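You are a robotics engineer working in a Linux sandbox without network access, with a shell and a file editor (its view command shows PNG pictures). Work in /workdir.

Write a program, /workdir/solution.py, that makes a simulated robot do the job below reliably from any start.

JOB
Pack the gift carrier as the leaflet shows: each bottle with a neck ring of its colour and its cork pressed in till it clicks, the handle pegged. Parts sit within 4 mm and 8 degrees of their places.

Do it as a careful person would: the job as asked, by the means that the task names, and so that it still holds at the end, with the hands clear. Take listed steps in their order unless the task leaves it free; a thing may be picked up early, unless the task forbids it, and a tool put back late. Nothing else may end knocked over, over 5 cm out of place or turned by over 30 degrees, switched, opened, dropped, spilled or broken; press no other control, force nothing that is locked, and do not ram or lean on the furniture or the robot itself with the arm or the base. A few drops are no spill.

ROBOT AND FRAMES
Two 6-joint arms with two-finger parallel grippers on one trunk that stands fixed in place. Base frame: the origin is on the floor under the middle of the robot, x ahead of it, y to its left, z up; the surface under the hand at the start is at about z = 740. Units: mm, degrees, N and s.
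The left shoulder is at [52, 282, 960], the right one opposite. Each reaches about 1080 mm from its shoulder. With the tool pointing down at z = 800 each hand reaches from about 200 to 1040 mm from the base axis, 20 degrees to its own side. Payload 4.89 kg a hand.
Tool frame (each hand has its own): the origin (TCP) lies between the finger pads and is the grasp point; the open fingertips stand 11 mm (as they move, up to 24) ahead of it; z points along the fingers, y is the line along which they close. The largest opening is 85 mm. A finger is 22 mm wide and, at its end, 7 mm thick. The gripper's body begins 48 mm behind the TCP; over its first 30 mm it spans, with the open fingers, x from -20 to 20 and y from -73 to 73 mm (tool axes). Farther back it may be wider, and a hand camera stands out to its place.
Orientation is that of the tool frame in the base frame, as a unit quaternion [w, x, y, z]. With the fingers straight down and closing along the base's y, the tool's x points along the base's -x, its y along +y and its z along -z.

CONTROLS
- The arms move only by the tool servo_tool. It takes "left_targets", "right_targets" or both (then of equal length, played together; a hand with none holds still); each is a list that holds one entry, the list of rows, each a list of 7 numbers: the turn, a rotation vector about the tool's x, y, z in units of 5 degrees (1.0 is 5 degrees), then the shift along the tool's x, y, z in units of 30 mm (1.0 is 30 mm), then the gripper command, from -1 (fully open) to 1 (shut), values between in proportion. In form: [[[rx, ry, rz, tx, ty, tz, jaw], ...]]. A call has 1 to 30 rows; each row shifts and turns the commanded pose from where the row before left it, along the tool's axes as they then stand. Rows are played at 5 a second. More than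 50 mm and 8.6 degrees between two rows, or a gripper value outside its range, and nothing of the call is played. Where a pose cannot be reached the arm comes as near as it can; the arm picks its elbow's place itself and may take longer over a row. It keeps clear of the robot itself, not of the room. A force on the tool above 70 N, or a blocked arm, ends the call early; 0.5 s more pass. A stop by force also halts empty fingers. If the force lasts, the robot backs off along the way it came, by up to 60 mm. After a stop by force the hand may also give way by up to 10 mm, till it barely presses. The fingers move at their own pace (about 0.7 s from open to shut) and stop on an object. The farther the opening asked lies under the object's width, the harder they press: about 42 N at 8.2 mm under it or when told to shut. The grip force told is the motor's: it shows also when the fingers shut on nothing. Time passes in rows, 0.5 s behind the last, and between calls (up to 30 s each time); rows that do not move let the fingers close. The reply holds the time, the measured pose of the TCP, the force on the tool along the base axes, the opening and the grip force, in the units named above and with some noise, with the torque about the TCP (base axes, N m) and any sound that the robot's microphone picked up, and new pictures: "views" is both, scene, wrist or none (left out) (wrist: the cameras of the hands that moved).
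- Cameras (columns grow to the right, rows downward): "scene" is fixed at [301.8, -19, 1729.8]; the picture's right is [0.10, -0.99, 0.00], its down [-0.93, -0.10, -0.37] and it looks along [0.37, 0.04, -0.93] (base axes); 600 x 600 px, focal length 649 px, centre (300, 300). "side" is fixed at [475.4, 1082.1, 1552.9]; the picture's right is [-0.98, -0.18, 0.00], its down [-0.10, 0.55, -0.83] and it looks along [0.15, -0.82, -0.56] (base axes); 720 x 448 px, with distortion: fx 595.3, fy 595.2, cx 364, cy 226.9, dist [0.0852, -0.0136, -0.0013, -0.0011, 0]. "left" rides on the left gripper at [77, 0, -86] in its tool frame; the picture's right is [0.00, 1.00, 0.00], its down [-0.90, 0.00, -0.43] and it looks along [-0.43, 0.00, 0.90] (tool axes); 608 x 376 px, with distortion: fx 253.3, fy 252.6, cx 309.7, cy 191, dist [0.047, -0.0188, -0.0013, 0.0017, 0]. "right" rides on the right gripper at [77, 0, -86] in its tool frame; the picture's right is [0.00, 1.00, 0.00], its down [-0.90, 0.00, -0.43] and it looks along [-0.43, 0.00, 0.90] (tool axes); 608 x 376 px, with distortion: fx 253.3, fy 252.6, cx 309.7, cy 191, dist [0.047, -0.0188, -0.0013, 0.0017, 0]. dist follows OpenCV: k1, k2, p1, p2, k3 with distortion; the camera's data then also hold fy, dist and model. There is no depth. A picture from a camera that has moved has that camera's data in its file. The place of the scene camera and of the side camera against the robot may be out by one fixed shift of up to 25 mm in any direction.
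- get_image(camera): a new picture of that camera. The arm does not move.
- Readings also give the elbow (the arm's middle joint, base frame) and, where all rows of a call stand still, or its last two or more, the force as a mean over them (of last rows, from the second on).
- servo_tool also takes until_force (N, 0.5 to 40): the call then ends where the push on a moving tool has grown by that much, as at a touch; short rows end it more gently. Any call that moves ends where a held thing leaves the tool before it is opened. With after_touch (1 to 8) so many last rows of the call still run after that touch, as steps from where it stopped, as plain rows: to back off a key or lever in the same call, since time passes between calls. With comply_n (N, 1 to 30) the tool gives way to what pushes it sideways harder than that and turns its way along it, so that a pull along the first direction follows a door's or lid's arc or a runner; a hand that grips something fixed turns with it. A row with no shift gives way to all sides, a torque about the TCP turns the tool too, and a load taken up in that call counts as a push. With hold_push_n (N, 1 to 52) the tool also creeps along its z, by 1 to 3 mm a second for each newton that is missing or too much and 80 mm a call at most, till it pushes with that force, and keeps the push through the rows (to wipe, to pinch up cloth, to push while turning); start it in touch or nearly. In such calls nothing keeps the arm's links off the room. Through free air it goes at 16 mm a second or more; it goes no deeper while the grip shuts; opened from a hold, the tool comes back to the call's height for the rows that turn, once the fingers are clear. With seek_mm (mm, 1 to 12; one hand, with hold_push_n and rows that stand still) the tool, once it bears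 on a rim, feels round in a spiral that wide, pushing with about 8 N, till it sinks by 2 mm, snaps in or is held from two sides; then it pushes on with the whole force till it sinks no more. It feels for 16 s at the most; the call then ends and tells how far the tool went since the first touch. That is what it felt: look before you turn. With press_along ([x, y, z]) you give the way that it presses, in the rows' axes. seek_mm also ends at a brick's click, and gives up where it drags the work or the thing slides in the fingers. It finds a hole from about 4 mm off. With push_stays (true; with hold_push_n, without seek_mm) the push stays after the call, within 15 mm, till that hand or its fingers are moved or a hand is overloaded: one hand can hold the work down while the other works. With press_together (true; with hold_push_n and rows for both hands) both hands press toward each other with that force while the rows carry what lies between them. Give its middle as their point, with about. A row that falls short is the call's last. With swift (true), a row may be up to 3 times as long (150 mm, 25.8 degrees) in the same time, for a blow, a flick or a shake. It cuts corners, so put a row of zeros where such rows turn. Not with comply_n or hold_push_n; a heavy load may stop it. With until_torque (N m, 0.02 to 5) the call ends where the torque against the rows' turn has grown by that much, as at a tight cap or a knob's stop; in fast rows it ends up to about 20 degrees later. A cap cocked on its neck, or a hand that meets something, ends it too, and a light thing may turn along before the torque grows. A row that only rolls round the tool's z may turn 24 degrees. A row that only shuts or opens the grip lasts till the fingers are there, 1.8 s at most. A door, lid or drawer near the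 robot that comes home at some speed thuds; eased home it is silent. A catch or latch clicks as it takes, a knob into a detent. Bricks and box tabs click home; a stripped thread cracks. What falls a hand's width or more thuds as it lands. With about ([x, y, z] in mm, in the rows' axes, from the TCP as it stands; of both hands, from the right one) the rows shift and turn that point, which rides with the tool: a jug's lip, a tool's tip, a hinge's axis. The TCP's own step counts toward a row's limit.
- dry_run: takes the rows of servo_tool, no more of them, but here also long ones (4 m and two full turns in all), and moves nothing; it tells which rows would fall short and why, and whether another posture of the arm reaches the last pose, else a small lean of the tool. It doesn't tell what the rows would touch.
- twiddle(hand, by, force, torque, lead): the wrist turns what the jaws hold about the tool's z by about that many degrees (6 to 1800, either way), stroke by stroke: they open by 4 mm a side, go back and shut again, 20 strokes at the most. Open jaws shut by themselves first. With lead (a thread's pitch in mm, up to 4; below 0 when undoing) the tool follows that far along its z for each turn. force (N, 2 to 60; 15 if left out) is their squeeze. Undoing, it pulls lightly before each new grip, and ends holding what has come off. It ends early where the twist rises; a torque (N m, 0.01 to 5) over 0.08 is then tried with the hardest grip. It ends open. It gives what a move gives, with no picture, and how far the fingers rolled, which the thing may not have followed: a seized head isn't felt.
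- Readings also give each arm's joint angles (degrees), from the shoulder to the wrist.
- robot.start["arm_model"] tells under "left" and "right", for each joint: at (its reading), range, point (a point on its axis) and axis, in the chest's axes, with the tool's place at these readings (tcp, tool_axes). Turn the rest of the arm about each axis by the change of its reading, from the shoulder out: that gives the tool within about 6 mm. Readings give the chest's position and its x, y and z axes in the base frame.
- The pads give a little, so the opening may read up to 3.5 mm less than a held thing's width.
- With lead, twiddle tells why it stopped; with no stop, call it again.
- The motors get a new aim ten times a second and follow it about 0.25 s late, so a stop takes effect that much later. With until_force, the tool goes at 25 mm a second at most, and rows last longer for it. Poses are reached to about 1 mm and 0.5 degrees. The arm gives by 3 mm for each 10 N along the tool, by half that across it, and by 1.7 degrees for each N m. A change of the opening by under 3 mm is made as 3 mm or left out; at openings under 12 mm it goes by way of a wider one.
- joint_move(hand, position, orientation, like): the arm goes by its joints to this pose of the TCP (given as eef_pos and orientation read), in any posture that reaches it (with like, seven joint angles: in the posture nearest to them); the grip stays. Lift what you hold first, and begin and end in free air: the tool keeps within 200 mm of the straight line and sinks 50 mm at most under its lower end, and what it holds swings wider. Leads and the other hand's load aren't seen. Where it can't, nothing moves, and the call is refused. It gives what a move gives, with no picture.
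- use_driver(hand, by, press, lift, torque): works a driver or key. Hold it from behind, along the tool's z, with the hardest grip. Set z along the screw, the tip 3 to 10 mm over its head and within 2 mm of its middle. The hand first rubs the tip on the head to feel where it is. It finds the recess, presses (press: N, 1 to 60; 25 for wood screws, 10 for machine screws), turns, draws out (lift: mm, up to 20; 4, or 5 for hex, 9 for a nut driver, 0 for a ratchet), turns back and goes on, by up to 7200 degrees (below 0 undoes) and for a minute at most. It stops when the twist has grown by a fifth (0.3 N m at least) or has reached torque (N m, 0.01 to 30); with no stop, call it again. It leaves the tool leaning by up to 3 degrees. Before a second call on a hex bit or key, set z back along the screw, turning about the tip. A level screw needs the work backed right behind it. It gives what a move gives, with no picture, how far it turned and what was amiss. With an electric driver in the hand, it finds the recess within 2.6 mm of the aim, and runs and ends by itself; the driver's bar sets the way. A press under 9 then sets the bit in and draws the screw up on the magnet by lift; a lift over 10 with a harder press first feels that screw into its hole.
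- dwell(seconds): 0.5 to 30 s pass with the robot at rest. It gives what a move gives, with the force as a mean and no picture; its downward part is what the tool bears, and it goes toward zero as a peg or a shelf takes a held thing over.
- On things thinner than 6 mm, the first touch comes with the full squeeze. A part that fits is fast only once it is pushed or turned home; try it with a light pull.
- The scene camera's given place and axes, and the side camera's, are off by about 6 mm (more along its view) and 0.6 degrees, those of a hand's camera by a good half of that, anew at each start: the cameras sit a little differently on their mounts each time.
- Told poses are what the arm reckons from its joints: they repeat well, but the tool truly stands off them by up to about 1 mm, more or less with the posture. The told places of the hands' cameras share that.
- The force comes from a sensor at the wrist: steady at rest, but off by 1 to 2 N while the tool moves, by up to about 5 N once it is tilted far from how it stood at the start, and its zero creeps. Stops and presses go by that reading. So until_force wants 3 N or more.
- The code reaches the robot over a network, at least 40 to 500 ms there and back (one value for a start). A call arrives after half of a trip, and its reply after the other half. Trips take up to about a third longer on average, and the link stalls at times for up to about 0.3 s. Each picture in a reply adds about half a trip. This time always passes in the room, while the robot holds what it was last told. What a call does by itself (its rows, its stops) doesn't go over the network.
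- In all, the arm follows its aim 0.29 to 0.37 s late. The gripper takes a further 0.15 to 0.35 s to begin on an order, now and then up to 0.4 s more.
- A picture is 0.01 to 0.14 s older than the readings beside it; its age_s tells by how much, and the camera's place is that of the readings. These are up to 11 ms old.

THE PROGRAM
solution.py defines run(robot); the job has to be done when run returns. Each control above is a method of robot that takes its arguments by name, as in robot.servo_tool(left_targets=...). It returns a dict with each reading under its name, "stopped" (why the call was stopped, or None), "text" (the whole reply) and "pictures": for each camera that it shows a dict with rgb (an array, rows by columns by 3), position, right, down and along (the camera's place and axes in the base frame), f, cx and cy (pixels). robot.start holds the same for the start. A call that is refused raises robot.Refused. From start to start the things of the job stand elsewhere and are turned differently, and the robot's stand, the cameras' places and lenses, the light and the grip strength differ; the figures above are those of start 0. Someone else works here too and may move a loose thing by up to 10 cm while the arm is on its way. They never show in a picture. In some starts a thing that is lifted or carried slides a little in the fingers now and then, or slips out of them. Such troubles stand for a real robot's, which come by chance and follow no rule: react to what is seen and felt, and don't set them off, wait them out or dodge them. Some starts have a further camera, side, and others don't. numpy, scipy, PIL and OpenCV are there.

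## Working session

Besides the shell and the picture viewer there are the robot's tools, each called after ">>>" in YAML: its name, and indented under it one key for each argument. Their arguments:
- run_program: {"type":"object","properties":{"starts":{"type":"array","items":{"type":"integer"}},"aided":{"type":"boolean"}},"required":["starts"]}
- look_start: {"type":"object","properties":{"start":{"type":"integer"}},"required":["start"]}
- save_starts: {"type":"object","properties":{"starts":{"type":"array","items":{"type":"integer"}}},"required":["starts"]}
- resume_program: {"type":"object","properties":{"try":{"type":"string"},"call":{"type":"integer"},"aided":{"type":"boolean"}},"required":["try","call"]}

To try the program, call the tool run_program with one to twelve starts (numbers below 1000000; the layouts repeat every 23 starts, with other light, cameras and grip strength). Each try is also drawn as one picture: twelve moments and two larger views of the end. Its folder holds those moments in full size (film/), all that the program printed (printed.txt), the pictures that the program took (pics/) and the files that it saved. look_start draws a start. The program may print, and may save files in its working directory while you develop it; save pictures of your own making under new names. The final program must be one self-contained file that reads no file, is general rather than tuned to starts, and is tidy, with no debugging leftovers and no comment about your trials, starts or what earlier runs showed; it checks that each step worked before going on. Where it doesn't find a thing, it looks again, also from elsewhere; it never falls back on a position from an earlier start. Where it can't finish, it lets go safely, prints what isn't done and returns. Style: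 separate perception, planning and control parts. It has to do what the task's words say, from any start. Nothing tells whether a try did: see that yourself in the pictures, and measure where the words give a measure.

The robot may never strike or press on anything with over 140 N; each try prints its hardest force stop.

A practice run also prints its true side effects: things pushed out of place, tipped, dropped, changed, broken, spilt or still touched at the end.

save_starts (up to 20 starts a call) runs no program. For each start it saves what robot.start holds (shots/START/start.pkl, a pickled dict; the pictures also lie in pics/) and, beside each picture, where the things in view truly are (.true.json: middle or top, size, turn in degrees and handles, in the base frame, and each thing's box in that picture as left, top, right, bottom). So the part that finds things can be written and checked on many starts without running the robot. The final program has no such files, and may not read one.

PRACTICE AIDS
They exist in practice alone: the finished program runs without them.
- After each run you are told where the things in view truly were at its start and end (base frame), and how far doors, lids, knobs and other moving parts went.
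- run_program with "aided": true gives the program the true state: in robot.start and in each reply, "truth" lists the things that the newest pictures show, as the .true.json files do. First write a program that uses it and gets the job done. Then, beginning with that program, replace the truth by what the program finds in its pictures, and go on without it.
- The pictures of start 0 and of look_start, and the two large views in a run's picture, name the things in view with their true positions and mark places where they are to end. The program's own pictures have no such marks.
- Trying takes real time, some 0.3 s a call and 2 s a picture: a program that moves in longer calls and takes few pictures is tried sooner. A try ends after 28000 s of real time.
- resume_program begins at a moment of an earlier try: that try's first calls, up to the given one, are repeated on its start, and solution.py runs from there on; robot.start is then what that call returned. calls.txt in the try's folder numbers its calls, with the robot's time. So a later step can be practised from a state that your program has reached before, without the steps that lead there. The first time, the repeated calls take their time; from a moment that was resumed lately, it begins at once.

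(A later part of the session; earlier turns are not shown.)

View /workdir/v/a.png

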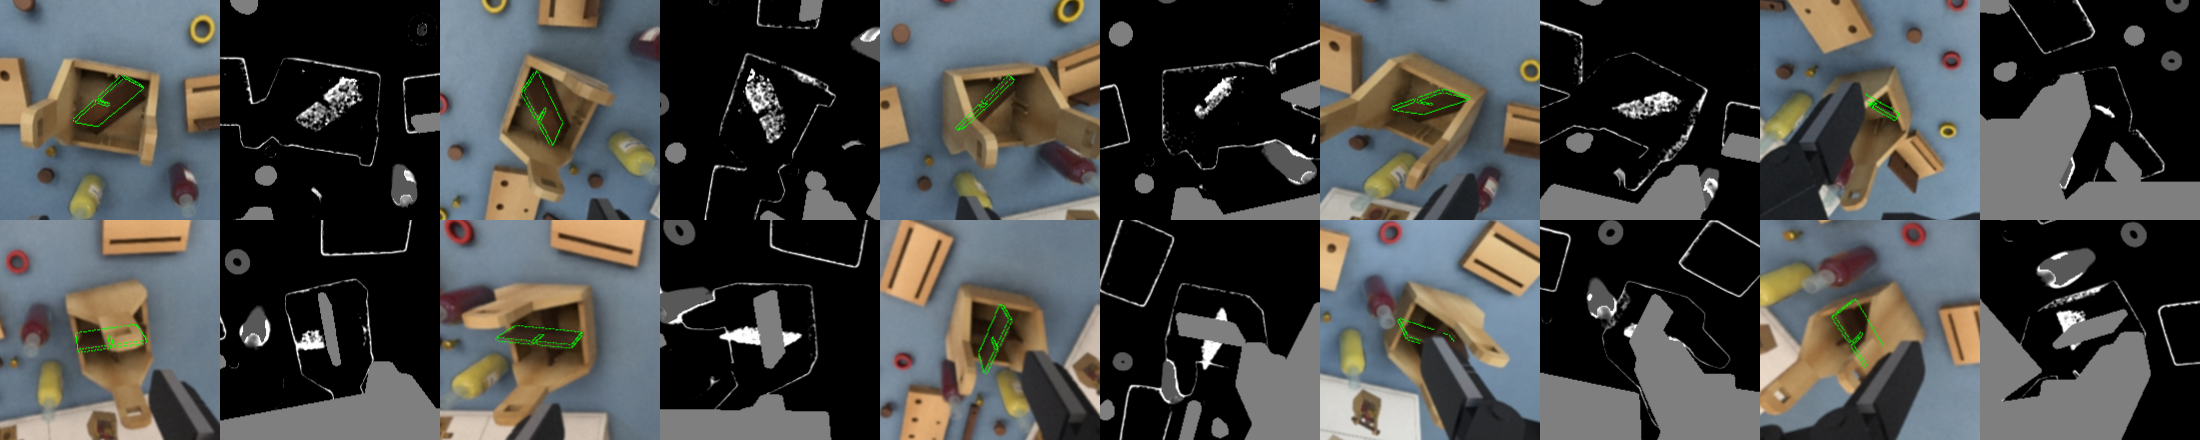

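```bash
cd /workdir; ls; wc -l src/*; cat mk.sh; cat src/a_geometry.py src/b_parts.py
```

```text
__pycache__
dev
ed.py
inhand.pkl
lib.py
lying.pkl
mk.sh
mkres.py
mont.py
o1.txt
o2.txt
pics
plan_all.txt
runs
scenes
scenes_old
sh.py
shots
solution.py
src
src_013
src_014
src_016
src_018
src_021
src_025
src_027
src_030
src_032
src_035
start0
t1.py
t10.py
t11.py
t12.py
t13.py
t14.py
t15.py
t16.py
t17.py
t18.py
t19.py
t2.py
t20.py
t21.py
t22.py
t23.py
t24.py
t25.py
t26.py
t27.py
t28.py
t29.py
t3.py
t30.py
t31.py
t32.py
t33.py
t34.py
t35.py
t36.py
t37.py
t38.py
t39.py
t4.py
t40.py
t41.py
t42.py
t43.py
t44.py
t45.py
t46.py
t47.py
t48.py
t49.py
t5.py
t50.py
t51.py
t52.py
t53.py
t54.py
t55.py
t56.py
t57.py
t58.py
t59.py
t6.py
t7.py
t8.py
t9.py
tr.py
v
vl.py
   196 src/a_geometry.py
   261 src/b_parts.py
   723 src/c_perception.py
   661 src/d_planning.py
   128 src/e_control.py
   457 src/f_job.py
  2426 total
cat src/[a-f]_*.py dev/debug.py $1 > solution.py && python3 -m py_compile solution.py
"""Packs the gift carrier: two dividers, four bottles with rings and corks, the handle and its pegs.

Parts of this file: geometry, part models, perception, planning, control, and the job itself.
Units are mm, degrees and N. A pose is a 4 x 4 matrix; unless said otherwise it is in the base frame.
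"""
import itertools
import re
from dataclasses import dataclass
from functools import cached_property, lru_cache

import cv2
import numpy as np
from scipy import ndimage
from scipy.spatial import ConvexHull
from scipy.spatial.transform import Rotation, Slerp

# ======================================================================================
# Geometry
# ======================================================================================

UP = np.array([0.0, 0.0, 1.0])


def pose(position=(0, 0, 0), rotation=None):
    result = np.eye(4)
    result[:3, 3] = position
    if rotation is not None:
        result[:3, :3] = rotation
    return result


def shift(x=0.0, y=0.0, z=0.0):
    return pose((x, y, z))


def turn(axis, degrees):
    i = "xyz".index(axis)
    j, k = (i + 1) % 3, (i + 2) % 3
    result = np.eye(4)
    result[j, j] = result[k, k] = np.cos(np.radians(degrees))
    result[k, j] = np.sin(np.radians(degrees))
    result[j, k] = -result[k, j]
    return result


def nudge(six):
    """The pose for a shift (three numbers) and a rotation vector in degrees (three more)."""
    return pose(six[:3], cv2.Rodrigues(np.radians(np.asarray(six[3:6], float)))[0])


def inverse(frame):
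    return pose(-frame[:3, :3].T @ frame[:3, 3], frame[:3, :3].T)


def apply(frame, points):
    return np.asarray(points, float) @ frame[:3, :3].T + frame[:3, 3]


def moved(frame, offset):
    return pose(frame[:3, 3] + offset, frame[:3, :3])


def rotation_vector(frame):
    return Rotation.from_matrix(frame[:3, :3]).as_rotvec(degrees=True)


def between(a, b, share):
    """The pose that lies this share of the way from a to b."""
    step = inverse(a) @ b
    return a @ nudge(share * np.concatenate([step[:3, 3], rotation_vector(step)]))


def separation(a, b):
    """Distance and angle between two poses."""
    return np.linalg.norm(a[:3, 3] - b[:3, 3]), np.linalg.norm(rotation_vector(inverse(a) @ b))


def heading(vector):
    return float(np.degrees(np.arctan2(vector[1], vector[0])))


def wrap(degrees):
    return (degrees + 180.0) % 360.0 - 180.0


def unit(vectors):
    vectors = np.asarray(vectors, float)
    return vectors / np.maximum(np.linalg.norm(vectors, axis=-1, keepdims=True), 1e-9)


def circle(radius, z=0.0, count=24):
    angles = np.linspace(0, 2 * np.pi, count, endpoint=False)
    return np.stack([radius * np.cos(angles), radius * np.sin(angles), np.full(count, z)], axis=1)


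class Convex:
    """A convex body, given by its corners."""

    def __init__(self, corners):
        self.corners = np.asarray(corners, float)
        planes = np.unique(ConvexHull(self.corners).equations.round(5), axis=0)
        self.normals, self.offsets = planes[:, :3], planes[:, 3]
        self.middle = (self.corners.min(axis=0) + self.corners.max(axis=0)) / 2
        self.radius = np.linalg.norm(self.corners - self.middle, axis=1).max()

    def distance(self, points):
        """Never more than the true distance; below zero inside."""
        return (points @ self.normals.T + self.offsets).max(axis=-1)

    def hides(self, points, eye, margin=-0.35):
        """Which of the points lie behind the body, grown by the margin, as seen from the eye."""
        at_points = points @ self.normals.T + self.offsets - margin
        rate = (self.normals @ eye + self.offsets - margin) - at_points
        crossing = -at_points / np.where(np.abs(rate) < 1e-9, 1e-9, rate)
        enter = np.where(rate <= -1e-9, crossing, 0.0).max(axis=1)
        leave = np.where(rate > -1e-9, crossing, 1.0).min(axis=1)
        return np.maximum(enter, 0.0) < np.minimum(leave, 1.0)


def box(xs, ys, zs):
    return Convex(list(itertools.product(xs, ys, zs)))


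def lathe(profile, count=16):
    return Convex(np.vstack([circle(radius, z, count) for radius, z in profile]))


def samples_along(lines, spacing, end_gap=1.0):
    """Points and directions along polylines, leaving out their corners."""
    points, directions = [np.zeros((0, 3))], [np.zeros((0, 3))]
    for line in lines:
        line = np.asarray(line, float)
        for a, b in zip(line[:-1], line[1:]):
            span = np.linalg.norm(b - a) - 2 * end_gap
            count = max(1, int(round(span / spacing)))
            steps = end_gap + span * (np.arange(count) + 0.5) / count
            points.append(a + steps[:, None] * unit(b - a))
            directions.append(np.tile(unit(b - a), (count, 1)))
    return np.vstack(points), np.vstack(directions)


def rounded(profile):
    """A profile of (radius, z) from corners (radius, z, rounding); the rounded corners are right angles."""
    corners, result = np.array(profile, float), []
    for index, (*corner, size) in enumerate(corners):
        back, on = (unit(corners[(index + step) % len(corners), :2] - corner) * size for step in (-1, 1))
        for angle in np.radians(np.linspace(0, 90, 5) if size else [0]):
            result.append(corner + back * (1 - np.sin(angle)) + on * (1 - np.cos(angle)))
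    return result


def wall_surface(profile, spacing):
    """A wall round the z axis, in bands up its profile (radius, z): their lower rims, middles and outward normals."""
    corners = np.insert(np.array(profile, float), 1, 0, axis=1)
    joints = np.vstack([np.linspace(a, b, int(np.linalg.norm(b - a) / spacing) + 1, endpoint=False)
                        for a, b in zip(corners[:-1], corners[1:])] + [corners[-1:]])
    steps = np.diff(joints, axis=0)
    spins = Rotation.from_euler("z", np.arange(0, 360, 4)[:, None], degrees=True).as_matrix()
    return [np.einsum("sij,pj->psi", spins, vectors)
            for vectors in (joints[:-1], joints[:-1] + steps / 2, np.cross((0, 1, 0), unit(steps)))]


class Shape:
    """A rigid thing: opaque convex bodies, solids (if more than those is in the way), and visible edges.

    lines are straight edges; rims (radius, z) and walls (profiles of radius, z) lie round the z axis.
    The walls of a thing of glass show only from the side.
    """

    def __init__(self, bodies, lines=(), rims=(), walls=(), solids=None, spacing=3.0, glass=False):
        self.bodies, self.solids, self.glass = bodies, solids or bodies, glass
        self.corners = np.vstack([body.corners for body in self.solids])
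        self.middle = (self.corners.min(axis=0) + self.corners.max(axis=0)) / 2
        self.radius = np.linalg.norm(self.corners - self.middle, axis=1).max()
        self.walls = [wall_surface(profile, spacing) for profile in walls]
        self.points, self.directions = samples_along(lines, spacing)
        for radius, z in rims:
            points = circle(radius, z, max(12, int(2 * np.pi * radius / spacing)))
            self.points = np.vstack([self.points, points])
            self.directions = np.vstack([self.directions, unit(np.cross(UP, points))])

    def hides(self, points, eye, margin=-0.35):
        return np.any([body.hides(points, eye, margin) for body in self.bodies], axis=0)

    def edges(self, eye):
        """The edge points, and their directions, that can be seen from the eye."""
        points, directions = [self.points], [self.directions]
        for rims, middles, normals in () if self.glass and unit(eye - self.middle)[2] > 0.75 else self.walls:
            facing = ((eye - middles) * normals).sum(axis=2) > 0
            flank, brow = facing != np.roll(facing, 1, axis=1), np.zeros_like(facing)
            brow[1:, ::2] = (facing[1:] != facing[:-1])[:, ::2]
            points += [middles[flank], rims[brow]]
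            directions += [unit(np.cross(normals[flank], eye - middles[flank])), unit(np.cross(UP, rims[brow]))]
        points, directions = np.vstack(points), np.vstack(directions)
        seen = ~self.hides(points, eye)
        return points[seen], directions[seen]


# ======================================================================================
# Part models
# ======================================================================================

TABLE = 740.0
DOWN = pose(rotation=np.diag([-1.0, 1.0, -1.0]))
PAD_LENGTH, PAD_HALF_WIDTH, PAD_THICKNESS = 37.5, 11.0, 6.6
CARRIER_FLOOR, CELL, RACK_TOP, BOARD_TOP = 8.0, 25.25, 17.5, 21.0
SIDES = (-1, 1)


@dataclass(eq=False)
class Hold:
    """Where fingers can take a thing: they close along its y axis onto the points (x, z) of contact, width apart."""
    width: float
    contact: np.ndarray
    steepest: int = 60


@dataclass(eq=False)
class Kind:
    """A kind of thing. Its origin is the middle of its underside, as it sits in the finished carrier.

    tilts are the angles at which it can rest on the table: about its y axis if it is round, else about its x axis.
    """
    name: str
    shape: Shape
    colours: tuple
    holds: tuple = ()
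    tilts: tuple = (0,)
    is_round: bool = False

    @property
    def is_small(self):
        return self.shape.radius < 30

    @cached_property
    def rests(self):
        """Its pose at each of the tilts, on a level plane through the origin and with its middle over that."""
        frames = [turn("y" if self.is_round else "x", tilt) @ shift(z=-self.shape.middle[2]) for tilt in self.tilts]
        return [shift(z=-apply(frame, self.shape.corners)[:, 2].min()) @ frame for frame in frames]

    @cached_property
    def symmetries(self):
        return np.array([turn("z", yaw) for yaw in range(0, 360, 15 if self.is_round else 180)])

    def yaws(self, rest, step):
        """The headings at which it looks different when it rests like this."""
        if abs(rest[2, 2]) < 0.9:
            return np.arange(0.0, 360.0, step)
        return [0.0] if self.is_round else np.arange(-90.0, 90.0, step)


def rectangle(half_x, half_y, z):
    return [(i * half_x, j * half_y, z) for i, j in ((1, 1), (-1, 1), (-1, -1), (1, -1), (1, 1))]


def hole(x, y, z, radius):
    points = circle(radius, z, 10) + (x, y, 0)
    return np.vstack([points, points[:1]])


def grid(xs, zs):
    return np.array(list(itertools.product(xs, zs)), float)


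def carrier_shape():
    """The handle runs along x, through the slots in the ears of the two gables."""
    half = [(55, 0), (55, 56), (18, 112), (18, 165), (15, 172), (8, 176)]
    outline = half + [(-y, z) for y, z in reversed(half)]
    bodies, lines = [box((-48, 48), (-48, 48), (0, CARRIER_FLOOR))], []
    for side in SIDES:
        faces = (48 * side, 58 * side)
        bodies += [Convex([(x, k * y, z) for x in faces for k in SIDES for y, z in part])
                   for part in (half[:3], half[3:])]
        bodies += [box(faces, (-18, 18), (110, 152.2)), box((-49, 49), (48 * side, 55 * side), (0, 49.7))]
        bodies += [box(faces, (8.5 * k, 18 * k), (150, 166)) for k in SIDES]
        lines += [[(faces[0], y, z) for y, z in outline[1:-1]], [(faces[1], y, z) for y, z in outline]]
        lines += [[(x, y, z) for y, z in ((-8.5, 152.2), (8.5, 152.2), (8.5, 165), (-8.5, 165), (-8.5, 152.2))]
                  for x in faces]
        lines += [[(-48, y * side, 49.7), (48, y * side, 49.7)] for y in (48, 55)]
    return Shape(bodies, lines)


def divider_shape(slot_up):
    mouth, closed = (52, 0) if slot_up else (0, 52)
    outline = [(-2.8, 26), (-2.8, mouth), (-47.5, mouth), (-47.5, closed),
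               (47.5, closed), (47.5, mouth), (2.8, mouth), (2.8, 26), (-2.8, 26)]
    bodies = [box((2.8 * side, 47.5 * side), (-2.5, 2.5), (0, 52)) for side in SIDES]
    lines = [[(x, 2.5 * side, z) for x, z in outline] for side in SIDES]
    lines += [[(x, -2.5, z), (x, 2.5, z)] for x, z in outline[1:7]]
    return Shape(bodies + [box((-4, 4), (-2.5, 2.5), (26, closed))], lines, spacing=2.0)


def bar_shape():
    corners = [(x * i, y * j, 6 + z * k) for x, y, z in ((73, 8, 6), (81, 6.5, 4.5))
               for i in SIDES for j in SIDES for k in SIDES]
    lines = [[(-73, 8 * j, 6 + 6 * k), (73, 8 * j, 6 + 6 * k)] for j in SIDES for k in SIDES]
    lines += [[(81 * i, 6.5 * j, 6 + 4.5 * k) for j, k in ((1, 1), (-1, 1), (-1, -1), (1, -1), (1, 1))]
              for i in SIDES]
    return Shape([Convex(corners)], lines + [hole(66 * i, 0, 12, 3.5) for i in SIDES], spacing=2.0)


def ring_shape():
    profile = rounded([(13, 0, 0), (16, 0, 2), (16, 12, 2), (10.3, 12, 1), (10.3, 0, 1), (13, 0, 0)])
    rims = [circle(radius, z, 16) for radius, z in profile[1:-1:2]]
    bodies = [Convex([rim[j] for rim in rims for j in (i - 1, i)]) for i in range(16)]
    return Shape(bodies, walls=[profile], spacing=2.0)


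def stopper_shape(shank, tip, neck, head, top, edge):
    """A head of that radius between the heights neck and top, on a shank that tapers to its tip."""
    stem = [(tip - 0.5, 0), (tip, 0), (shank, 4), (shank, neck)]
    cap = rounded([(head - 2.5, neck, 0), (head, neck, edge), (head, top, edge), (head - 2.5, top, 0)])
    return Shape([lathe(stem + [(shank, neck + 1)]), lathe(cap[::2])], walls=[stem, cap], spacing=1.5)


def bottle_shape():
    """The drink inside and the rim of the mouth show; the rest of the glass hardly does."""
    drink = [(19.4, 5), (19.4, 68), (19.1, 73), (18.2, 77.5), (16.5, 81.5), (14, 85)]
    glass = [lathe([(21, 0), (21, 76), (16.5, 86), (9, 91)]), lathe([(9, 89), (9, 120)])]
    return Shape([lathe(drink)], rims=[(9.2, 90.4), (8.9, 120), (6, 120)], solids=glass, spacing=2.0, glass=True,
                 walls=[[(16, 5)] + drink, [(9, 92), (9, 119)]])


def slab_shape(half_x, half_y, top, marks=()):
    lines = [rectangle(half_x, half_y, z) for z in (0, top)]
    return Shape([box((-half_x, half_x), (-half_y, half_y), (0, top))], lines + list(marks))


def leaflet_shape():
    """A sheet that leans back along x, on a prop."""
    face = [(152, -211, 263), (0, -211, 3), (0, 211, 3), (152, 211, 263)]
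    return Shape([Convex(face + [(150, 211 * side, 0) for side in SIDES])], [face], spacing=8.0)


CORK_HOLES = [(x, -22.25) for x in (-75, -25, 25, 75)]
PEG_HOLES = [(x, 25.5) for x in (-25, 25)]
BOARD_MARKS = [hole(x, y, BOARD_TOP, 6.5) for x, y in CORK_HOLES] + [hole(x, y, BOARD_TOP, 3.7) for x, y in PEG_HOLES]
DIVIDER_HOLDS = (Hold(5, grid([x for x in range(-47, 48) if abs(x) > 2], np.arange(0.5, 52))),)


def axis_points(low, high):
    return grid([0], np.arange(low + 0.5, high))


LEAFLET = Kind("leaflet", leaflet_shape(), ("paper",))
CARRIER = Kind("carrier", carrier_shape(), ("light wood",))
BOARD = Kind("board", slab_shape(97.5, 44, BOARD_TOP, BOARD_MARKS), ("light wood",))
RACK = Kind("rack", slab_shape(58, 38, RACK_TOP), ("wood",))
LOWER_DIVIDER = Kind("slot-up divider", divider_shape(True), ("dark wood",), DIVIDER_HOLDS, (0, 90))
UPPER_DIVIDER = Kind("slot-down divider", divider_shape(False), ("dark wood",), DIVIDER_HOLDS, (0, 90))
DIVIDERS = (LOWER_DIVIDER, UPPER_DIVIDER)
BOTTLE = Kind("bottle", bottle_shape(), ("red", "yellow"),
              (Hold(18, axis_points(94, 120)), Hold(42, axis_points(30, 62), 120)), (0, 90), is_round=True)
RING = Kind("ring", ring_shape(), ("red", "yellow"), (Hold(32, axis_points(0, 12)),), (0, 90), is_round=True)
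CORK = Kind("cork", stopper_shape(5.8, 4.5, 14, 12, 26, 2.1), ("dark wood",), (Hold(24, axis_points(14, 26), 150),),
            (0, 64, 90, 180), is_round=True)
BAR = Kind("handle bar", bar_shape(), ("dark wood",), (Hold(16, grid(np.arange(-72.5, 73), np.arange(0.5, 12))),))
PEG = Kind("peg", stopper_shape(3, 1.6, 15, 7, 27.3, 2.0), ("brass",), (Hold(14, axis_points(15, 27), 150),),
           (0, 72, 90, 180), is_round=True)
BAR_THICKNESS, BAR_ON_ITS_SIDE = 12, shift(z=8) @ turn("x", 90) @ shift(z=-6)
RACK_SEATS = [shift(0, 22 * side, 6) for side in SIDES]
SPARE_SEATS = {LOWER_DIVIDER: RACK_SEATS, UPPER_DIVIDER: RACK_SEATS,
               CORK: [shift(x, y, BOARD_TOP - 14) for x, y in CORK_HOLES],
               PEG: [shift(x, y, BOARD_TOP - 15) for x, y in PEG_HOLES]}


def finger_tip(width):
    """How far the fingertips stand ahead of the TCP at this opening."""
    return np.sqrt(57.5 ** 2 - (width / 2 - 5.7) ** 2) - 33.0


@lru_cache(maxsize=None)
def gripper_shape(width):
    """The fingers with their links and the palm, in the tool frame; the lines are the edges of the pads."""
    tip, inner, outer = finger_tip(width), width / 2, width / 2 + PAD_THICKNESS
    heel, front = tip - PAD_LENGTH, PAD_HALF_WIDTH
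    elbow = np.array([62 + 0.15 * width, -61 - 0.27 * width])
    plates = [(front, [(inner, tip), (outer, tip), (inner, heel), (outer, heel)]),
              (9, [(outer, tip - 5), (inner + 12.5, tip - 7), (inner + 12.5, heel - 4), (outer, heel - 4)]),
              (19.5, [(inner, heel), (inner + 13, heel), (4, -75), (22, -85)]),
              (14, [(inner + 12, heel), (inner + 30, heel - 4), elbow, elbow - (2, 10), (40, -95), (25, -70)])]
    bodies = [Convex([(k * x, side * y, z) for k in SIDES for y, z in outline])
              for x, outline in plates for side in SIDES]
    bodies.append(Convex([(k * 20, side * y, z) for k in SIDES for side in SIDES
                          for y, z in ((18, -48), (42, -80), (42, -104))]))
    lines = [[(front, inner + 1.5, tip - 3), (front, inner + 1.5, heel + 1.5)],
             [(front, outer, tip - 1), (front, outer, heel + 1.5)],
             [(front, inner + 1.5, heel), (front, outer, heel)],
             [(8, inner, tip + 0.1), (-8, inner, tip + 0.1)],
             [(-front, inner + 0.1, tip - 4), (-front, inner + 0.1, heel + 1.5)]]
    return Shape(bodies, [np.array(line) * (1, side, 1) for line in lines for side in SIDES], spacing=1.0)


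HAND_FITTINGS = [box((-57, -30), (-17, 17), (-121, -83)), box((63, 102), (-15, 15), (-118, -83)),
                 Convex([(x, 14 * side, z) for side in SIDES
                         for x, z in ((36, -118), (36, -132), (72, -100), (78, -115))]),
                 lathe([(38, -102), (38, -150)]), lathe([(48, -150), (48, -200)])]


@dataclass(eq=False)
class Thing:
    """A thing in the scene. Its seat is its pose on its holder (a thing or a hand), else in the base frame.

    seat_below is a holder and a seat on it, into which it may have fallen when it slipped out of the fingers.
    width is its width between the fingers that took it last; tries counts the attempts to leave it since.
    A cork is secured once it has clicked, the bar once it is centred.
    """
    kind: Kind
    colour: str
    seat: np.ndarray = None
    holder: object = None
    last_pose: np.ndarray = None
    seat_below: tuple = None
    width: float = 0.0
    tries: int = 0
    is_secured: bool = False

    @property
    def is_found(self):
        return self.seat is not None and (not isinstance(self.holder, Thing) or self.holder.is_found)

    @property
    def is_packed(self):
        return isinstance(self.holder, Thing) and (self.holder.kind is CARRIER or self.holder.is_packed)

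    @property
    def is_home(self):
        return self.is_packed and (self.is_secured or self.kind not in (CORK, BAR))

    @property
    def lean(self):
        """The angle by which its y axis rises."""
        return np.degrees(np.arcsin(self.pose[2, 1].clip(-1, 1)))

    @property
    def is_bar_on_its_side(self):
        return self.kind is BAR and abs(self.lean) > 65

    @property
    def pose(self):
        return self.seat if self.holder is None else self.holder.pose @ self.seat

    @property
    def middle(self):
        return apply(self.pose, self.kind.shape.middle)

    def put(self, frame, holder=None):
        self.holder = holder
        self.seat = frame if holder is None else inverse(holder.pose) @ frame

    def turn_as_before(self):
        """Of the poses in which it looks alike, takes the one that is nearest to its last."""
        if self.last_pose is not None and self.kind is not BOARD and not self.kind.is_round:
            self.put(min(self.pose @ self.kind.symmetries, key=lambda frame: separation(self.last_pose, frame)[1]))

    def __str__(self):
        return f"{self.colour} {self.kind.name}" if len(self.kind.colours) > 1 else self.kind.name
```

```bash
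cd /workdir; sed -n 1,480p src/c_perception.py
```

```text
# ======================================================================================
# Perception
# ======================================================================================

CAMERA_MOUNT = shift(77, 0, -86) @ turn("y", -25.5) @ turn("z", 90)

# Least warmth (log red over blue, against the table's) and range of hue (0 yellow to 1 red).
COLOURS = {"yellow": (0.5, -0.3, 0.34), "brass": (0.5, 0.05, 0.48), "light wood": (0.5, 0.27, 0.56),
           "dark wood": (0.36, 0.42, 0.76), "wood": (0.4, 0.27, 0.76), "red": (0.28, 0.72, 1.8),
           "paper": (0.17, -0.2, 1.0)}
BRIGHTEST, WHITE = 250, (0.5, 0.35, 0.2)

# How far a pose may be off before it is fitted: shifts along and turns about x, y and z.
AT_REST = (1.5, 1.5, 0.3, 0.05, 0.05, 1.5)
ON_TABLE = (8, 8, 0.3, 0.05, 0.05, 8)
ON_TABLE_WIDE = (22, 22, 0.3, 0.05, 0.05, 16)
FALLEN = (4, 1.5, 1.5, 0.3, 0.3, 0.5)
TUMBLED = (3, 3, 3, 4, 4, 4)
BESIDE_RAILS = (0.8, 18, 0.3, 3, 0.1, 8)
HELD = (0.6, 0.3, 0.3, 0.15, 0.3, 0.15)
SLID = (7, 0.3, 8, 0.15, 8, 0.15)
HELD_FROM_ASIDE = (2, 0.3, 2, 0.15, 0.7, 0.15)
SLID_FROM_ASIDE = (12, 0.3, 20, 0.15, 18, 0.15)
PLAY = {BOTTLE: (2, 2, 0.15, 0.2, 0.2, 0.1), RING: (2.5, 2.5, 0.5, 0.3, 0.3, 0.1), BAR: (8, 0.4, 0.3, 0.1, 0.1, 0.2)}
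LEAST_PLAY = (0.8, 0.8, 0.3, 0.3, 0.1, 0.3)


class Camera:
    """A hand camera: its lens, and its true place on the tool as far as it is known."""

    def __init__(self, picture):
        self.mount = CAMERA_MOUNT
        self.focal = np.array([picture["f"], picture.get("fy", picture["f"])], float)
        self.centre = np.array([picture["cx"], picture["cy"]], float) - 0.5
        self.size = picture["rgb"].shape[1::-1]
        matrix = np.array([[self.focal[0], 0, self.centre[0]], [0, self.focal[1], self.centre[1]], [0, 0, 1]])
        distortion = np.array(picture.get("dist", np.zeros(5)), float)
        self.maps = cv2.initUndistortRectifyMap(matrix, distortion, None, matrix, self.size, cv2.CV_32FC1)
        self.outside = np.any([(m < 1) | (m > size - 2) for m, size in zip(self.maps, self.size)], axis=0)

    def pixels(self, points):
        return points[..., :2] / np.maximum(points[..., 2:], 1.0) * self.focal + self.centre

    def silhouette(self, bodies, frame):
        """The pixels that these bodies cover when they have this pose in the camera's frame."""
        mask = np.zeros(self.size[::-1], np.uint8)
        for body in bodies:
            corners = apply(frame, body.corners)
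            front, back = corners[corners[:, 2] > 15], corners[corners[:, 2] <= 15]
            if len(front):
                way = back[None] - front[:, None]
                cuts = front[:, None] + way * (15 - front[:, None, 2:]) / way[..., 2:]
                outline = np.round(4 * self.pixels(np.vstack([front, cuts.reshape(-1, 3)]))).astype(np.int32)
                cv2.fillConvexPoly(mask, cv2.convexHull(outline), 1, shift=2)
        return mask > 0


def grown(mask, pixels):
    disc = cv2.getStructuringElement(cv2.MORPH_ELLIPSE, (2 * pixels + 1, 2 * pixels + 1))
    return cv2.dilate(mask.astype(np.uint8), disc) > 0


class View:
    """One picture of a hand camera, freed of distortion, with the tool's pose and opening."""

    def __init__(self, camera, rgb, tool, width):
        self.camera, self.tool, self.gripper = camera, tool, gripper_shape(round(min(width, 86.0), 1))
        straight = cv2.remap(rgb.astype(np.float32), *camera.maps, cv2.INTER_CUBIC, borderMode=cv2.BORDER_REPLICATE)
        self.image = cv2.GaussianBlur(straight, (0, 0), 0.7).clip(0)
        self.last_evidence = {}

    @property
    def pose(self):
        return self.tool @ self.camera.mount

    def project(self, points):
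        return self.camera.pixels(apply(inverse(self.pose), points))

    def silhouette(self, things):
        masks = [self.camera.silhouette(thing.kind.shape.bodies, inverse(self.pose) @ thing.pose) for thing in things]
        return np.any(masks, axis=0) if masks else np.zeros_like(self.camera.outside)

    @cached_property
    def blind(self):
        fingers = self.camera.silhouette(self.gripper.bodies, inverse(self.camera.mount))
        return grown(fingers, 4) | self.camera.outside

    def free(self, things):
        """The pixels that neither the fingers nor these things take up."""
        return ~(self.blind | grown(self.silhouette(things), 2))

    @cached_property
    def tones(self):
        """Warmth, hue and brightness of each pixel, measured against the table, which is the coolest large thing."""
        logs = np.log(self.image + 8)
        warmth = logs[..., 0] - logs[..., 2]
        usable = ~self.blind & (self.image.max(axis=2) < BRIGHTEST)
        table = usable & (warmth < np.percentile(warmth[usable], 10 * usable.mean()) + 0.2)
        logs = logs - np.median(logs[table], axis=0)
        glare = self.glare(logs[..., 0] - logs[..., 2] < 0.1)
        logs[self.image.min(axis=2) > BRIGHTEST], logs[glare] = WHITE, 0
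        warmth = logs[..., 0] - logs[..., 2]
        return warmth, (logs[..., 0] - logs[..., 1]) / np.maximum(warmth, 0.1), logs[..., 1]

    def glare(self, table):
        """The overexposed pixels that no edge parts from these pixels, which show the table."""
        labels = ndimage.label((np.hypot(*self.gradients).max(axis=2) < 2.5) & ~self.blind)[0]
        is_table = np.bincount(labels[table & (labels > 0)], minlength=labels.max() + 1) > 300
        return grown(is_table[labels], 2) & (self.image[..., 2] > BRIGHTEST)

    def evidence(self, colour):
        """Per pixel: 1 where it has this colour, -1 where it is bare table, a little below 0 elsewhere."""
        if colour not in self.last_evidence:
            warmth, hue, brightness = self.tones
            least, low, high = COLOURS[colour]
            low = low - 0.15 * (self.image[..., 0] > BRIGHTEST)
            match = np.clip((warmth - least) / 0.16 + 0.5, 0, 1) * (hue > low) * (hue < high)
            if colour == "paper":
                match = match * (brightness > -0.5) * (warmth < 0.75)
            bare = np.clip((0.28 - warmth) / 0.12, 0, 1)
            self.last_evidence = {colour: (match - (1 - match) * (0.3 + 0.7 * bare)).astype(np.float32)}
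        return self.last_evidence[colour]

    def dark_wood(self, known):
        """The evidence for dark wood, told from the yellower wood of the known things; none where they are dark too."""
        hue, wooden = self.tones[1], self.silhouette([thing for thing in known if thing.kind in (CARRIER, BOARD, RACK)])
        light = np.median(np.append(hue[wooden & ~self.blind & (self.image[..., 0] < BRIGHTEST)], 0.42))
        evidence = np.minimum(self.evidence("dark wood"), np.clip((hue - light - 0.055) / 0.03, -1, 1))
        return evidence * self.free([thing for thing in known if thing.colour in ("dark wood", "paper")])

    def in_line(self, thing, others):
        """Those of the others that lie near the line of sight to the thing, before or behind it."""
        eye = self.pose[:3, 3]
        sight = unit(thing.middle - eye)
        return [other for other in others if other is not thing and np.linalg.norm(np.cross(other.middle - eye, sight))
                < other.kind.shape.radius + thing.kind.shape.radius + 8]

    def edges(self, thing, others):
        """The edge points of the thing that nothing hides, with their directions and their share of all."""
        frame, eye = thing.pose, self.pose[:3, 3]
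        points, directions = thing.kind.shape.edges(apply(inverse(frame), eye))
        points, directions = apply(frame, points), directions @ frame[:3, :3].T
        pixels = self.project(points)
        seen = np.all((pixels > 6) & (pixels < np.array(self.camera.size) - 7), axis=1)
        blockers = [(other.kind.shape, other.pose, -0.35) for other in self.in_line(thing, others)]
        for shape, place, margin in [(self.gripper, self.tool, 1.0)] + blockers:
            local = inverse(place)
            seen[seen] = ~shape.hides(apply(local, points[seen]), apply(local, eye), margin)
        return points[seen], directions[seen], seen.sum() / max(len(seen), 1)

    @cached_property
    def gradients(self):
        return [cv2.Sobel(self.image, -1, *order) / 8 for order in ((1, 0), (0, 1))]

    def contrast(self, pixels, along):
        """From 0 to 1: how clear an edge that runs along these directions the picture has at these pixels."""
        right, down = (cv2.remap(gradient, pixels.astype(np.float32), None, cv2.INTER_LINEAR)
                       for gradient in self.gradients)
        across, lengthwise = (np.linalg.norm(right * x[:, None] + down * y[:, None], axis=-1)
                              for x, y in ((-along[:, 1], along[:, 0]), along.T))
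        strength = (across - lengthwise).clip(0)
        return strength / (strength + 8)

    def match(self, points, directions, reach):
        """For edge points in the camera's frame: the nearest edge in the picture, its normal and its weight."""
        start = self.camera.pixels(points)
        along = self.camera.pixels(points + 0.5 * directions) - start
        long_enough, along = np.linalg.norm(along, axis=1) > 0.04, unit(along)
        normals = along[:, ::-1] * (-1, 1)
        steps = np.arange(-reach - 1, reach + 1.01, 0.25)
        profile = 0
        for beside in (-1, 0, 1):
            spots = ((start + beside * along)[:, None] + steps[:, None] * normals[:, None]).astype(np.float32)
            profile = profile + cv2.remap(self.image, spots, None, cv2.INTER_CUBIC, borderMode=cv2.BORDER_REPLICATE) / 3
        slope = np.linalg.norm(profile[:, 4:] - profile[:, :-4], axis=2)
        before, here, after, steps = slope[:, :-4], slope[:, 2:-2], slope[:, 4:], steps[4:-4]
        peaks = here * ((here >= slope[:, 1:-3]) & (here > slope[:, 3:-1]) & (here > 4))
        best = np.arange(len(points)), np.argmax(np.sqrt(peaks) * np.exp(-0.5 * (steps / reach) ** 2), axis=1)
        bend = np.minimum(before[best] - 2 * here[best] + after[best], -1e-6)
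        offsets = steps[best[1]] + np.clip(0.25 * (before[best] - after[best]) / bend, -0.3, 0.3)
        return start + offsets[:, None] * normals, normals, np.minimum(peaks[best] / 16, 1) * long_enough


# ---- Fitting models to the edges in pictures ----

@dataclass
class Sighting:
    """Edge points seen in a view. place(values) is their frame in the camera's; it depends on these unknowns."""
    view: View
    points: np.ndarray
    directions: np.ndarray
    place: object
    unknowns: list

    def match(self, values, reach):
        frame = self.place(values)
        self.targets, self.normals, self.weights = self.view.match(
            apply(frame, self.points), self.directions @ frame[:3, :3].T, reach)

    def pixels(self, values):
        return self.view.camera.pixels(apply(self.place(values), self.points))

    def errors(self, values):
        return ((self.pixels(values) - self.targets) * self.normals).sum(axis=1)

    def contrast(self, changes):
        """The contrast summed over the edge points, for each of these changes of their frame."""
        frame, camera, every = self.place(np.zeros(6)), self.view.camera, len(self.points) // 120 + 1
        points, frames = self.points[::every], (frame @ changes).astype(np.float32)
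        steps = camera.pixels(apply(frame, points + self.directions[::every])) - camera.pixels(apply(frame, points))
        pixels = camera.pixels(points.astype(np.float32) @ frames[:, :3, :3].swapaxes(1, 2) + frames[:, None, :3, 3])
        lengths = every * np.linalg.norm(steps, axis=1)
        return self.view.contrast(pixels, unit(steps).astype(np.float32)) @ lengths, lengths.sum()


def support(sightings, values):
    """How well the edge points lie on edges of the pictures, from 0 to 1."""
    shares = [np.zeros(3)]
    for sighting in sightings:
        sighting.match(values, 2.0)
        shares.append(sighting.weights * np.exp(-(sighting.errors(values) / 0.8) ** 2))
    return float(np.concatenate(shares).mean())


def adjust(sightings, sigmas, reaches, start=None):
    """Robust least squares over the unknowns; the edges are sought anew within each of the reaches (pixels)."""
    sigmas = np.asarray(sigmas, float)
    values = np.zeros(len(sigmas)) if start is None else np.array(start, float)
    for reach in reaches:
        slopes = []
        for sighting in sightings:
            sighting.match(values, reach)
            errors = sighting.errors(values)
            trials = values + 0.01 * np.eye(len(values))[sighting.unknowns]
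            slopes.append(np.stack([(sighting.errors(trial) - errors) / 0.01 for trial in trials], axis=1))
        for _ in range(3):
            normal, gradient = np.diag(sigmas ** -2), values / sigmas ** 2
            for sighting, slope in zip(sightings, slopes):
                errors = sighting.errors(values)
                weights = sighting.weights / (1 + (3 * errors / reach) ** 2) ** 2
                normal[np.ix_(sighting.unknowns, sighting.unknowns)] += slope.T @ (slope * weights[:, None])
                gradient[sighting.unknowns] += slope.T @ (weights * errors)
            values = values - np.linalg.solve(normal, gradient)
    return values


def scan(sightings, sigmas):
    """Tries a grid of shifts and turns within the sigmas. Returns the one that lays the points best on edges."""
    rates = np.max([[np.linalg.norm(sighting.pixels(trial) - sighting.pixels(0 * trial), axis=1).mean()
                     for trial in np.eye(6)] for sighting in sightings], axis=0) + 1e-3
    step = 0.7
    while np.prod(2 * (sigmas * rates // step) + 1) > 5000:
        step *= 1.1
    trials = np.array(list(itertools.product(*[np.arange(-count, count + 1) for count in sigmas * rates // step])))
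    trials *= step / rates
    changes = np.tile(np.eye(4), (len(trials), 1, 1))
    changes[:, :3, :3], changes[:, :3, 3] = Rotation.from_rotvec(trials[:, 3:], degrees=True).as_matrix(), trials[:, :3]
    contrasts, lengths = zip(*[sighting.contrast(changes) for sighting in sightings])
    return trials[np.argmax(sum(contrasts) / sum(lengths) - 0.02 * ((trials / sigmas) ** 2).sum(axis=1))]


def fit(group, views, others, sigmas, axes=None):
    """Moves the first thing of a group, which holds the others, onto its edges. Returns the support."""
    thing = group[0]
    pivot = pose(thing.middle) if axes is None else axes
    sightings, unknowns = [], list(range(6))
    for view, member in itertools.product(views, group):
        points, directions, _ = view.edges(member, others + group)
        if len(points) >= 4:
            sightings.append(Sighting(view, apply(inverse(pivot), points), directions @ pivot[:3, :3],
                                      lambda values, seen=inverse(view.pose) @ pivot: seen @ nudge(values), unknowns))
    if not sightings:
        return 0.0
    values = adjust(sightings, sigmas, (2, 1.5, 1.5), scan(sightings, np.array(sigmas)))
    thing.put(pivot @ nudge(values) @ inverse(pivot) @ thing.pose, thing.holder)
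    return support(sightings, values)


def finger_sighting(view, first):
    """The edges of the pads, for the six unknowns of the camera's mount from this one on."""
    shape, mount = view.gripper, view.camera.mount
    return Sighting(view, shape.points, shape.directions,
                    lambda values: inverse(mount @ nudge(values[first:first + 6])), list(range(first, first + 6)))


def seat_camera(views):
    """Finds roughly where a camera sits on its tool, from the fingers in its pictures."""
    sightings = [finger_sighting(view, 0) for view in views]
    starts = itertools.product(range(-8, 9, 2), range(-8, 9, 2), range(-12, 13, 4), [0], [0], [0])
    results = [adjust(sightings, (6, 6, 9, 0.01, 0.01, 0.01), (4, 2), start) for start in starts]
    camera = views[0].camera
    camera.mount = camera.mount @ nudge(max(results, key=lambda values: support(sightings, values)))


def calibrate(views, marks, things):
    """Refines the cameras' mounts and the poses of the marks, which are things on the table, all together."""
    cameras = list(dict.fromkeys(view.camera for view in views))
    sigmas = [1.5, 1.5, 1.5, 0.5, 0.5, 0.5] * len(cameras) + list(ON_TABLE) * len(marks)
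    sightings = []
    for view in views:
        own, jitter = 6 * cameras.index(view.camera), len(sigmas)
        sigmas += [0.4, 0.4, 0.4, 0.04, 0.04, 0.04]
        sightings.append(finger_sighting(view, own))
        for index, mark in enumerate(marks, len(cameras)):
            points, directions, _ = view.edges(mark, things)
            blocks = [slice(first, first + 6) for first in (own, jitter, 6 * index)]

            def place(values, eye=view.pose, middle=pose(mark.middle), blocks=blocks):
                return inverse(eye @ nudge(values[blocks[0]] + values[blocks[1]])) @ middle @ nudge(values[blocks[2]])

            if len(points) >= 20:
                unknowns = [i for block in blocks for i in range(block.start, block.stop)]
                sightings.append(Sighting(view, points - mark.middle, directions, place, unknowns))
    values = adjust(sightings, sigmas, (4, 3, 2, 1.5, 1.5)).reshape(-1, 6)
    for camera, change in zip(cameras, values):
        camera.mount = camera.mount @ nudge(change)
    for mark, change in zip(marks, values[len(cameras):]):
        mark.put(pose(mark.middle) @ nudge(change) @ pose(-mark.middle) @ mark.pose)


# ---- Finding things by colour and outline ----

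def coloured_bodies(kind):
    """The bodies that show the kind's colour: the shank of a cork does not."""
    return kind.shape.bodies[1:] if kind is CORK else kind.shape.bodies


def end_for_end(kind, frame):
    """The pose turned by half a turn on the table, about the middle of what shows the kind's colour."""
    corners = np.vstack([body.corners for body in coloured_bodies(kind)])
    middle = pose(apply(frame, (corners.min(axis=0) + corners.max(axis=0)) / 2))
    return middle @ turn("z", 180) @ inverse(middle) @ frame


def cross_sections(group, cell):
    """Level cuts through a group that stands at the origin, as (height, picture with rows along y)."""
    placed = [(body, member.pose) for member in group for body in coloured_bodies(member.kind)]
    corners = np.vstack([apply(frame, body.corners) for body, frame in placed])
    half = int(np.hypot(corners[:, 0], corners[:, 1]).max() / cell) + 6
    xs, ys = np.meshgrid(*[cell * np.arange(-half, half + 1)] * 2)
    low, high = corners[:, 2].min(), corners[:, 2].max()
    for share in (0.1, 0.9) if high - low < 15 else (0.05, 0.25, 0.55, 0.85):
        points = np.stack([xs, ys, np.full(xs.shape, low + share * (high - low))], axis=-1)
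        distance = np.min([body.distance(apply(inverse(frame), points)) for body, frame in placed], axis=0)
        yield points[0, 0, 2], np.clip(0.5 - distance / cell, 0, 1).astype(np.float32)


def level_grid(xs, ys, z):
    return np.stack(np.broadcast_arrays(*np.meshgrid(xs, ys), z), axis=-1)


def table_grid(cell):
    """Points at table height over all the area that the hands can work in, in rows along y."""
    return level_grid(np.arange(150, 1250, cell), np.arange(-750, 750, cell), TABLE)


def fused(views, pictures, masks, points):
    """What the pictures, one for each view, show at these points on average; only where the masks allow."""
    total = sum(cv2.remap(np.dstack([picture * mask, mask]).astype(np.float32),
                          view.project(points).astype(np.float32), None, cv2.INTER_LINEAR)
                for view, picture, mask in zip(views, pictures, masks))
    return total[..., 0] / (total[..., 1] + 0.3)


def table_top(views):
    """The room over the table, as a body: the hull of the largest bare patch."""
    points = table_grid(5.0)
    bare = fused(views, [view.tones[0] < 0.15 for view in views], [~view.blind for view in views], points) > 0.4
    labels = ndimage.label(ndimage.binary_opening(bare, iterations=2))[0]
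    patch = points[labels == 1 + np.argmax(np.bincount(labels[bare], minlength=2)[1:])]
    outline = patch[ConvexHull(patch[:, :2]).vertices]
    return Convex(np.vstack([outline - 500 * UP, outline + 500 * UP]))


def likely_poses(group, views, known, table, count):
    """The poses on the table at which the group's cross sections match the colours seen best."""
    thing, rest = group[0], group[0].pose
    radius = thing.kind.shape.radius
    cell = 2.0 if thing.kind.is_small else 2.5 if radius < 150 else 6.0
    points, layers = table_grid(cell), []
    pictures, masks = [view.evidence(thing.colour) for view in views], [view.free(known) for view in views]
    for height, section in cross_sections(group, cell):
        band = cv2.dilate(section, cv2.getStructuringElement(cv2.MORPH_ELLIPSE, (9, 9))) - section
        layers.append((fused(views, pictures, masks, points + height * UP),
                       section / section.sum() - 0.5 * band / band.sum()))
    best, best_yaw = np.full(points.shape[:2], -np.inf), np.zeros(points.shape[:2])
    for yaw in thing.kind.yaws(rest, np.clip(300 / radius, 4, 20)):
        score = 0
        for seen, kernel in layers:
            spin = cv2.getRotationMatrix2D(((len(kernel) - 1) / 2,) * 2, -yaw, 1)
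            score = score + cv2.filter2D(seen, -1, cv2.warpAffine(kernel, spin, kernel.shape),
                                         borderType=cv2.BORDER_CONSTANT) / len(layers)
        best_yaw[score > best] = yaw
        best = np.maximum(best, score)
    peaks = (best == ndimage.maximum_filter(best, int(radius / cell) | 1)) & (best > 0.1)
    peaks[peaks] = table.distance(points[peaks]) < -15 - radius / 4
    order = np.argsort(-best[peaks])[:count]
    return [pose(point) @ turn("z", yaw) @ rest for point, yaw in zip(points[peaks][order], best_yaw[peaks][order])]


def dark_wood_at(spots, view, known):
    """The view's evidence for dark wood at spots in space; there is none where a known thing hides them."""
    pixels = np.moveaxis(view.project(spots)[..., ::-1], -1, 0)
    values = ndimage.map_coordinates(view.dark_wood(known), pixels, order=1)
    for other in known:
        local, behind = inverse(other.pose), ndimage.map_coordinates(view.silhouette([other]), pixels, order=0)
        behind[behind] = other.kind.shape.hides(apply(local, spots[behind]), apply(local, view.pose[:3, 3]))
        values[behind] = 0
    return values


def likely_slant(thing, views, known):
    """The pose of its middle, at any slant near its last, in which a slab best covers the dark wood that shows."""
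    cell, size, half = 2.5, np.array([90, 90, 52]), np.ptp(thing.kind.shape.corners, axis=0) / 2
    corner, chance = np.array([*thing.last_pose[:2, 3] - cell * size[:2] / 2, TABLE - cell]), np.random.default_rng(0)
    spots = corner + cell * np.stack(np.indices(size), axis=-1)
    volume = np.full((*size, len(views)), -1.0)
    volume[1:-1, 1:-1, 1:-1] = np.stack([dark_wood_at(spots[1:-1, 1:-1, 1:-1], view, known) for view in views], axis=-1)
    sights = np.array([unit(view.pose[:3, 3] - spots.mean(axis=(0, 1, 2))) for view in views])
    points = half * np.insert(grid(np.linspace(-0.9, 0.9, 10), np.linspace(-0.83, 0.83, 6)), 1, 0, axis=1)
    middles = chance.choice(spots[volume.sum(axis=-1) >= 0.4 * volume.sum(axis=-1).max()], 8000)
    turns = Rotation.random(8000, random_state=0)
    for spread in (12, 10, 8, 6, 4, 3, 2, 1.5, 1, 0):
        cells = np.round((middles[:, None] + points @ turns.as_matrix().swapaxes(1, 2) - corner) / cell).astype(int)
        covered = volume[tuple(cells.clip(0, size - 1).T)].mean(axis=0)
        scores = (covered * (np.abs(sights @ turns.as_matrix()) @ (half.prod() / half))).sum(axis=1)
        best = np.argsort(-scores)[:80].repeat(100)
        middles = middles[best] + 0.5 * spread * chance.normal(size=(8000, 3))
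        turns = Rotation.from_rotvec(spread * chance.normal(size=(8000, 3)), degrees=True) * turns[best]
    return pose(middles[0], turns[0].as_matrix())


def agreement(group, views, others):
    """How well the group's outline fits its colour in the pictures (0 to 1), and in how many it shows."""
    total, seen = 0.0, 0.0
    for view in views:
        inside = np.any([view.camera.silhouette(coloured_bodies(member.kind), inverse(view.pose) @ member.pose)
                         for member in group], axis=0)
        if inside.any():
            free = view.free([other for other in view.in_line(group[0], others) if other not in group])
            band = grown(inside, 5) & ~grown(view.silhouette(group), 1) & free
            evidence = view.evidence(group[0].colour)
            share = (inside & free).sum() / inside.sum()
            if share > 0.2 and band.any():
                total += share * ((evidence[inside & free].mean() + 1) / 2 - evidence[band].clip(0).mean())
                seen += share
    return total / max(seen, 1e-6), seen


@dataclass
class Finding:
    """A fitted pose: the support that its edges have, how well its colour agrees, and in how many views it shows."""
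    pose: np.ndarray
    edges: float
    colour: float
    seen: float

    @property
    def merit(self):
        return self.colour + 0.6 * self.edges if self.seen else 1.7 * self.edges


# ---- The scene ----

INVENTORY = [(LEAFLET, 1), (CARRIER, 1), (BOARD, 1), (RACK, 1), (BOTTLE, 2), (BAR, 1), (RING, 2), (CORK, 4), (PEG, 2)]
LEAST_AGREEMENT, LEAST_SUPPORT, SURE_MERIT = 0.42, 0.42, 1.0
LEAST_GAIN, SURE_GAIN, LEAST_ODDNESS = 0.15, 0.3, 0.35


class Scene:
    """All the things of the job, and the means to find them and to keep their poses true.

    shunned holds arms and tool poses with which steps have failed.
    """

    def __init__(self):
        self.inventory = [Thing(kind, colour) for kind, count in INVENTORY for colour in kind.colours
                          for _ in range(count)]
```

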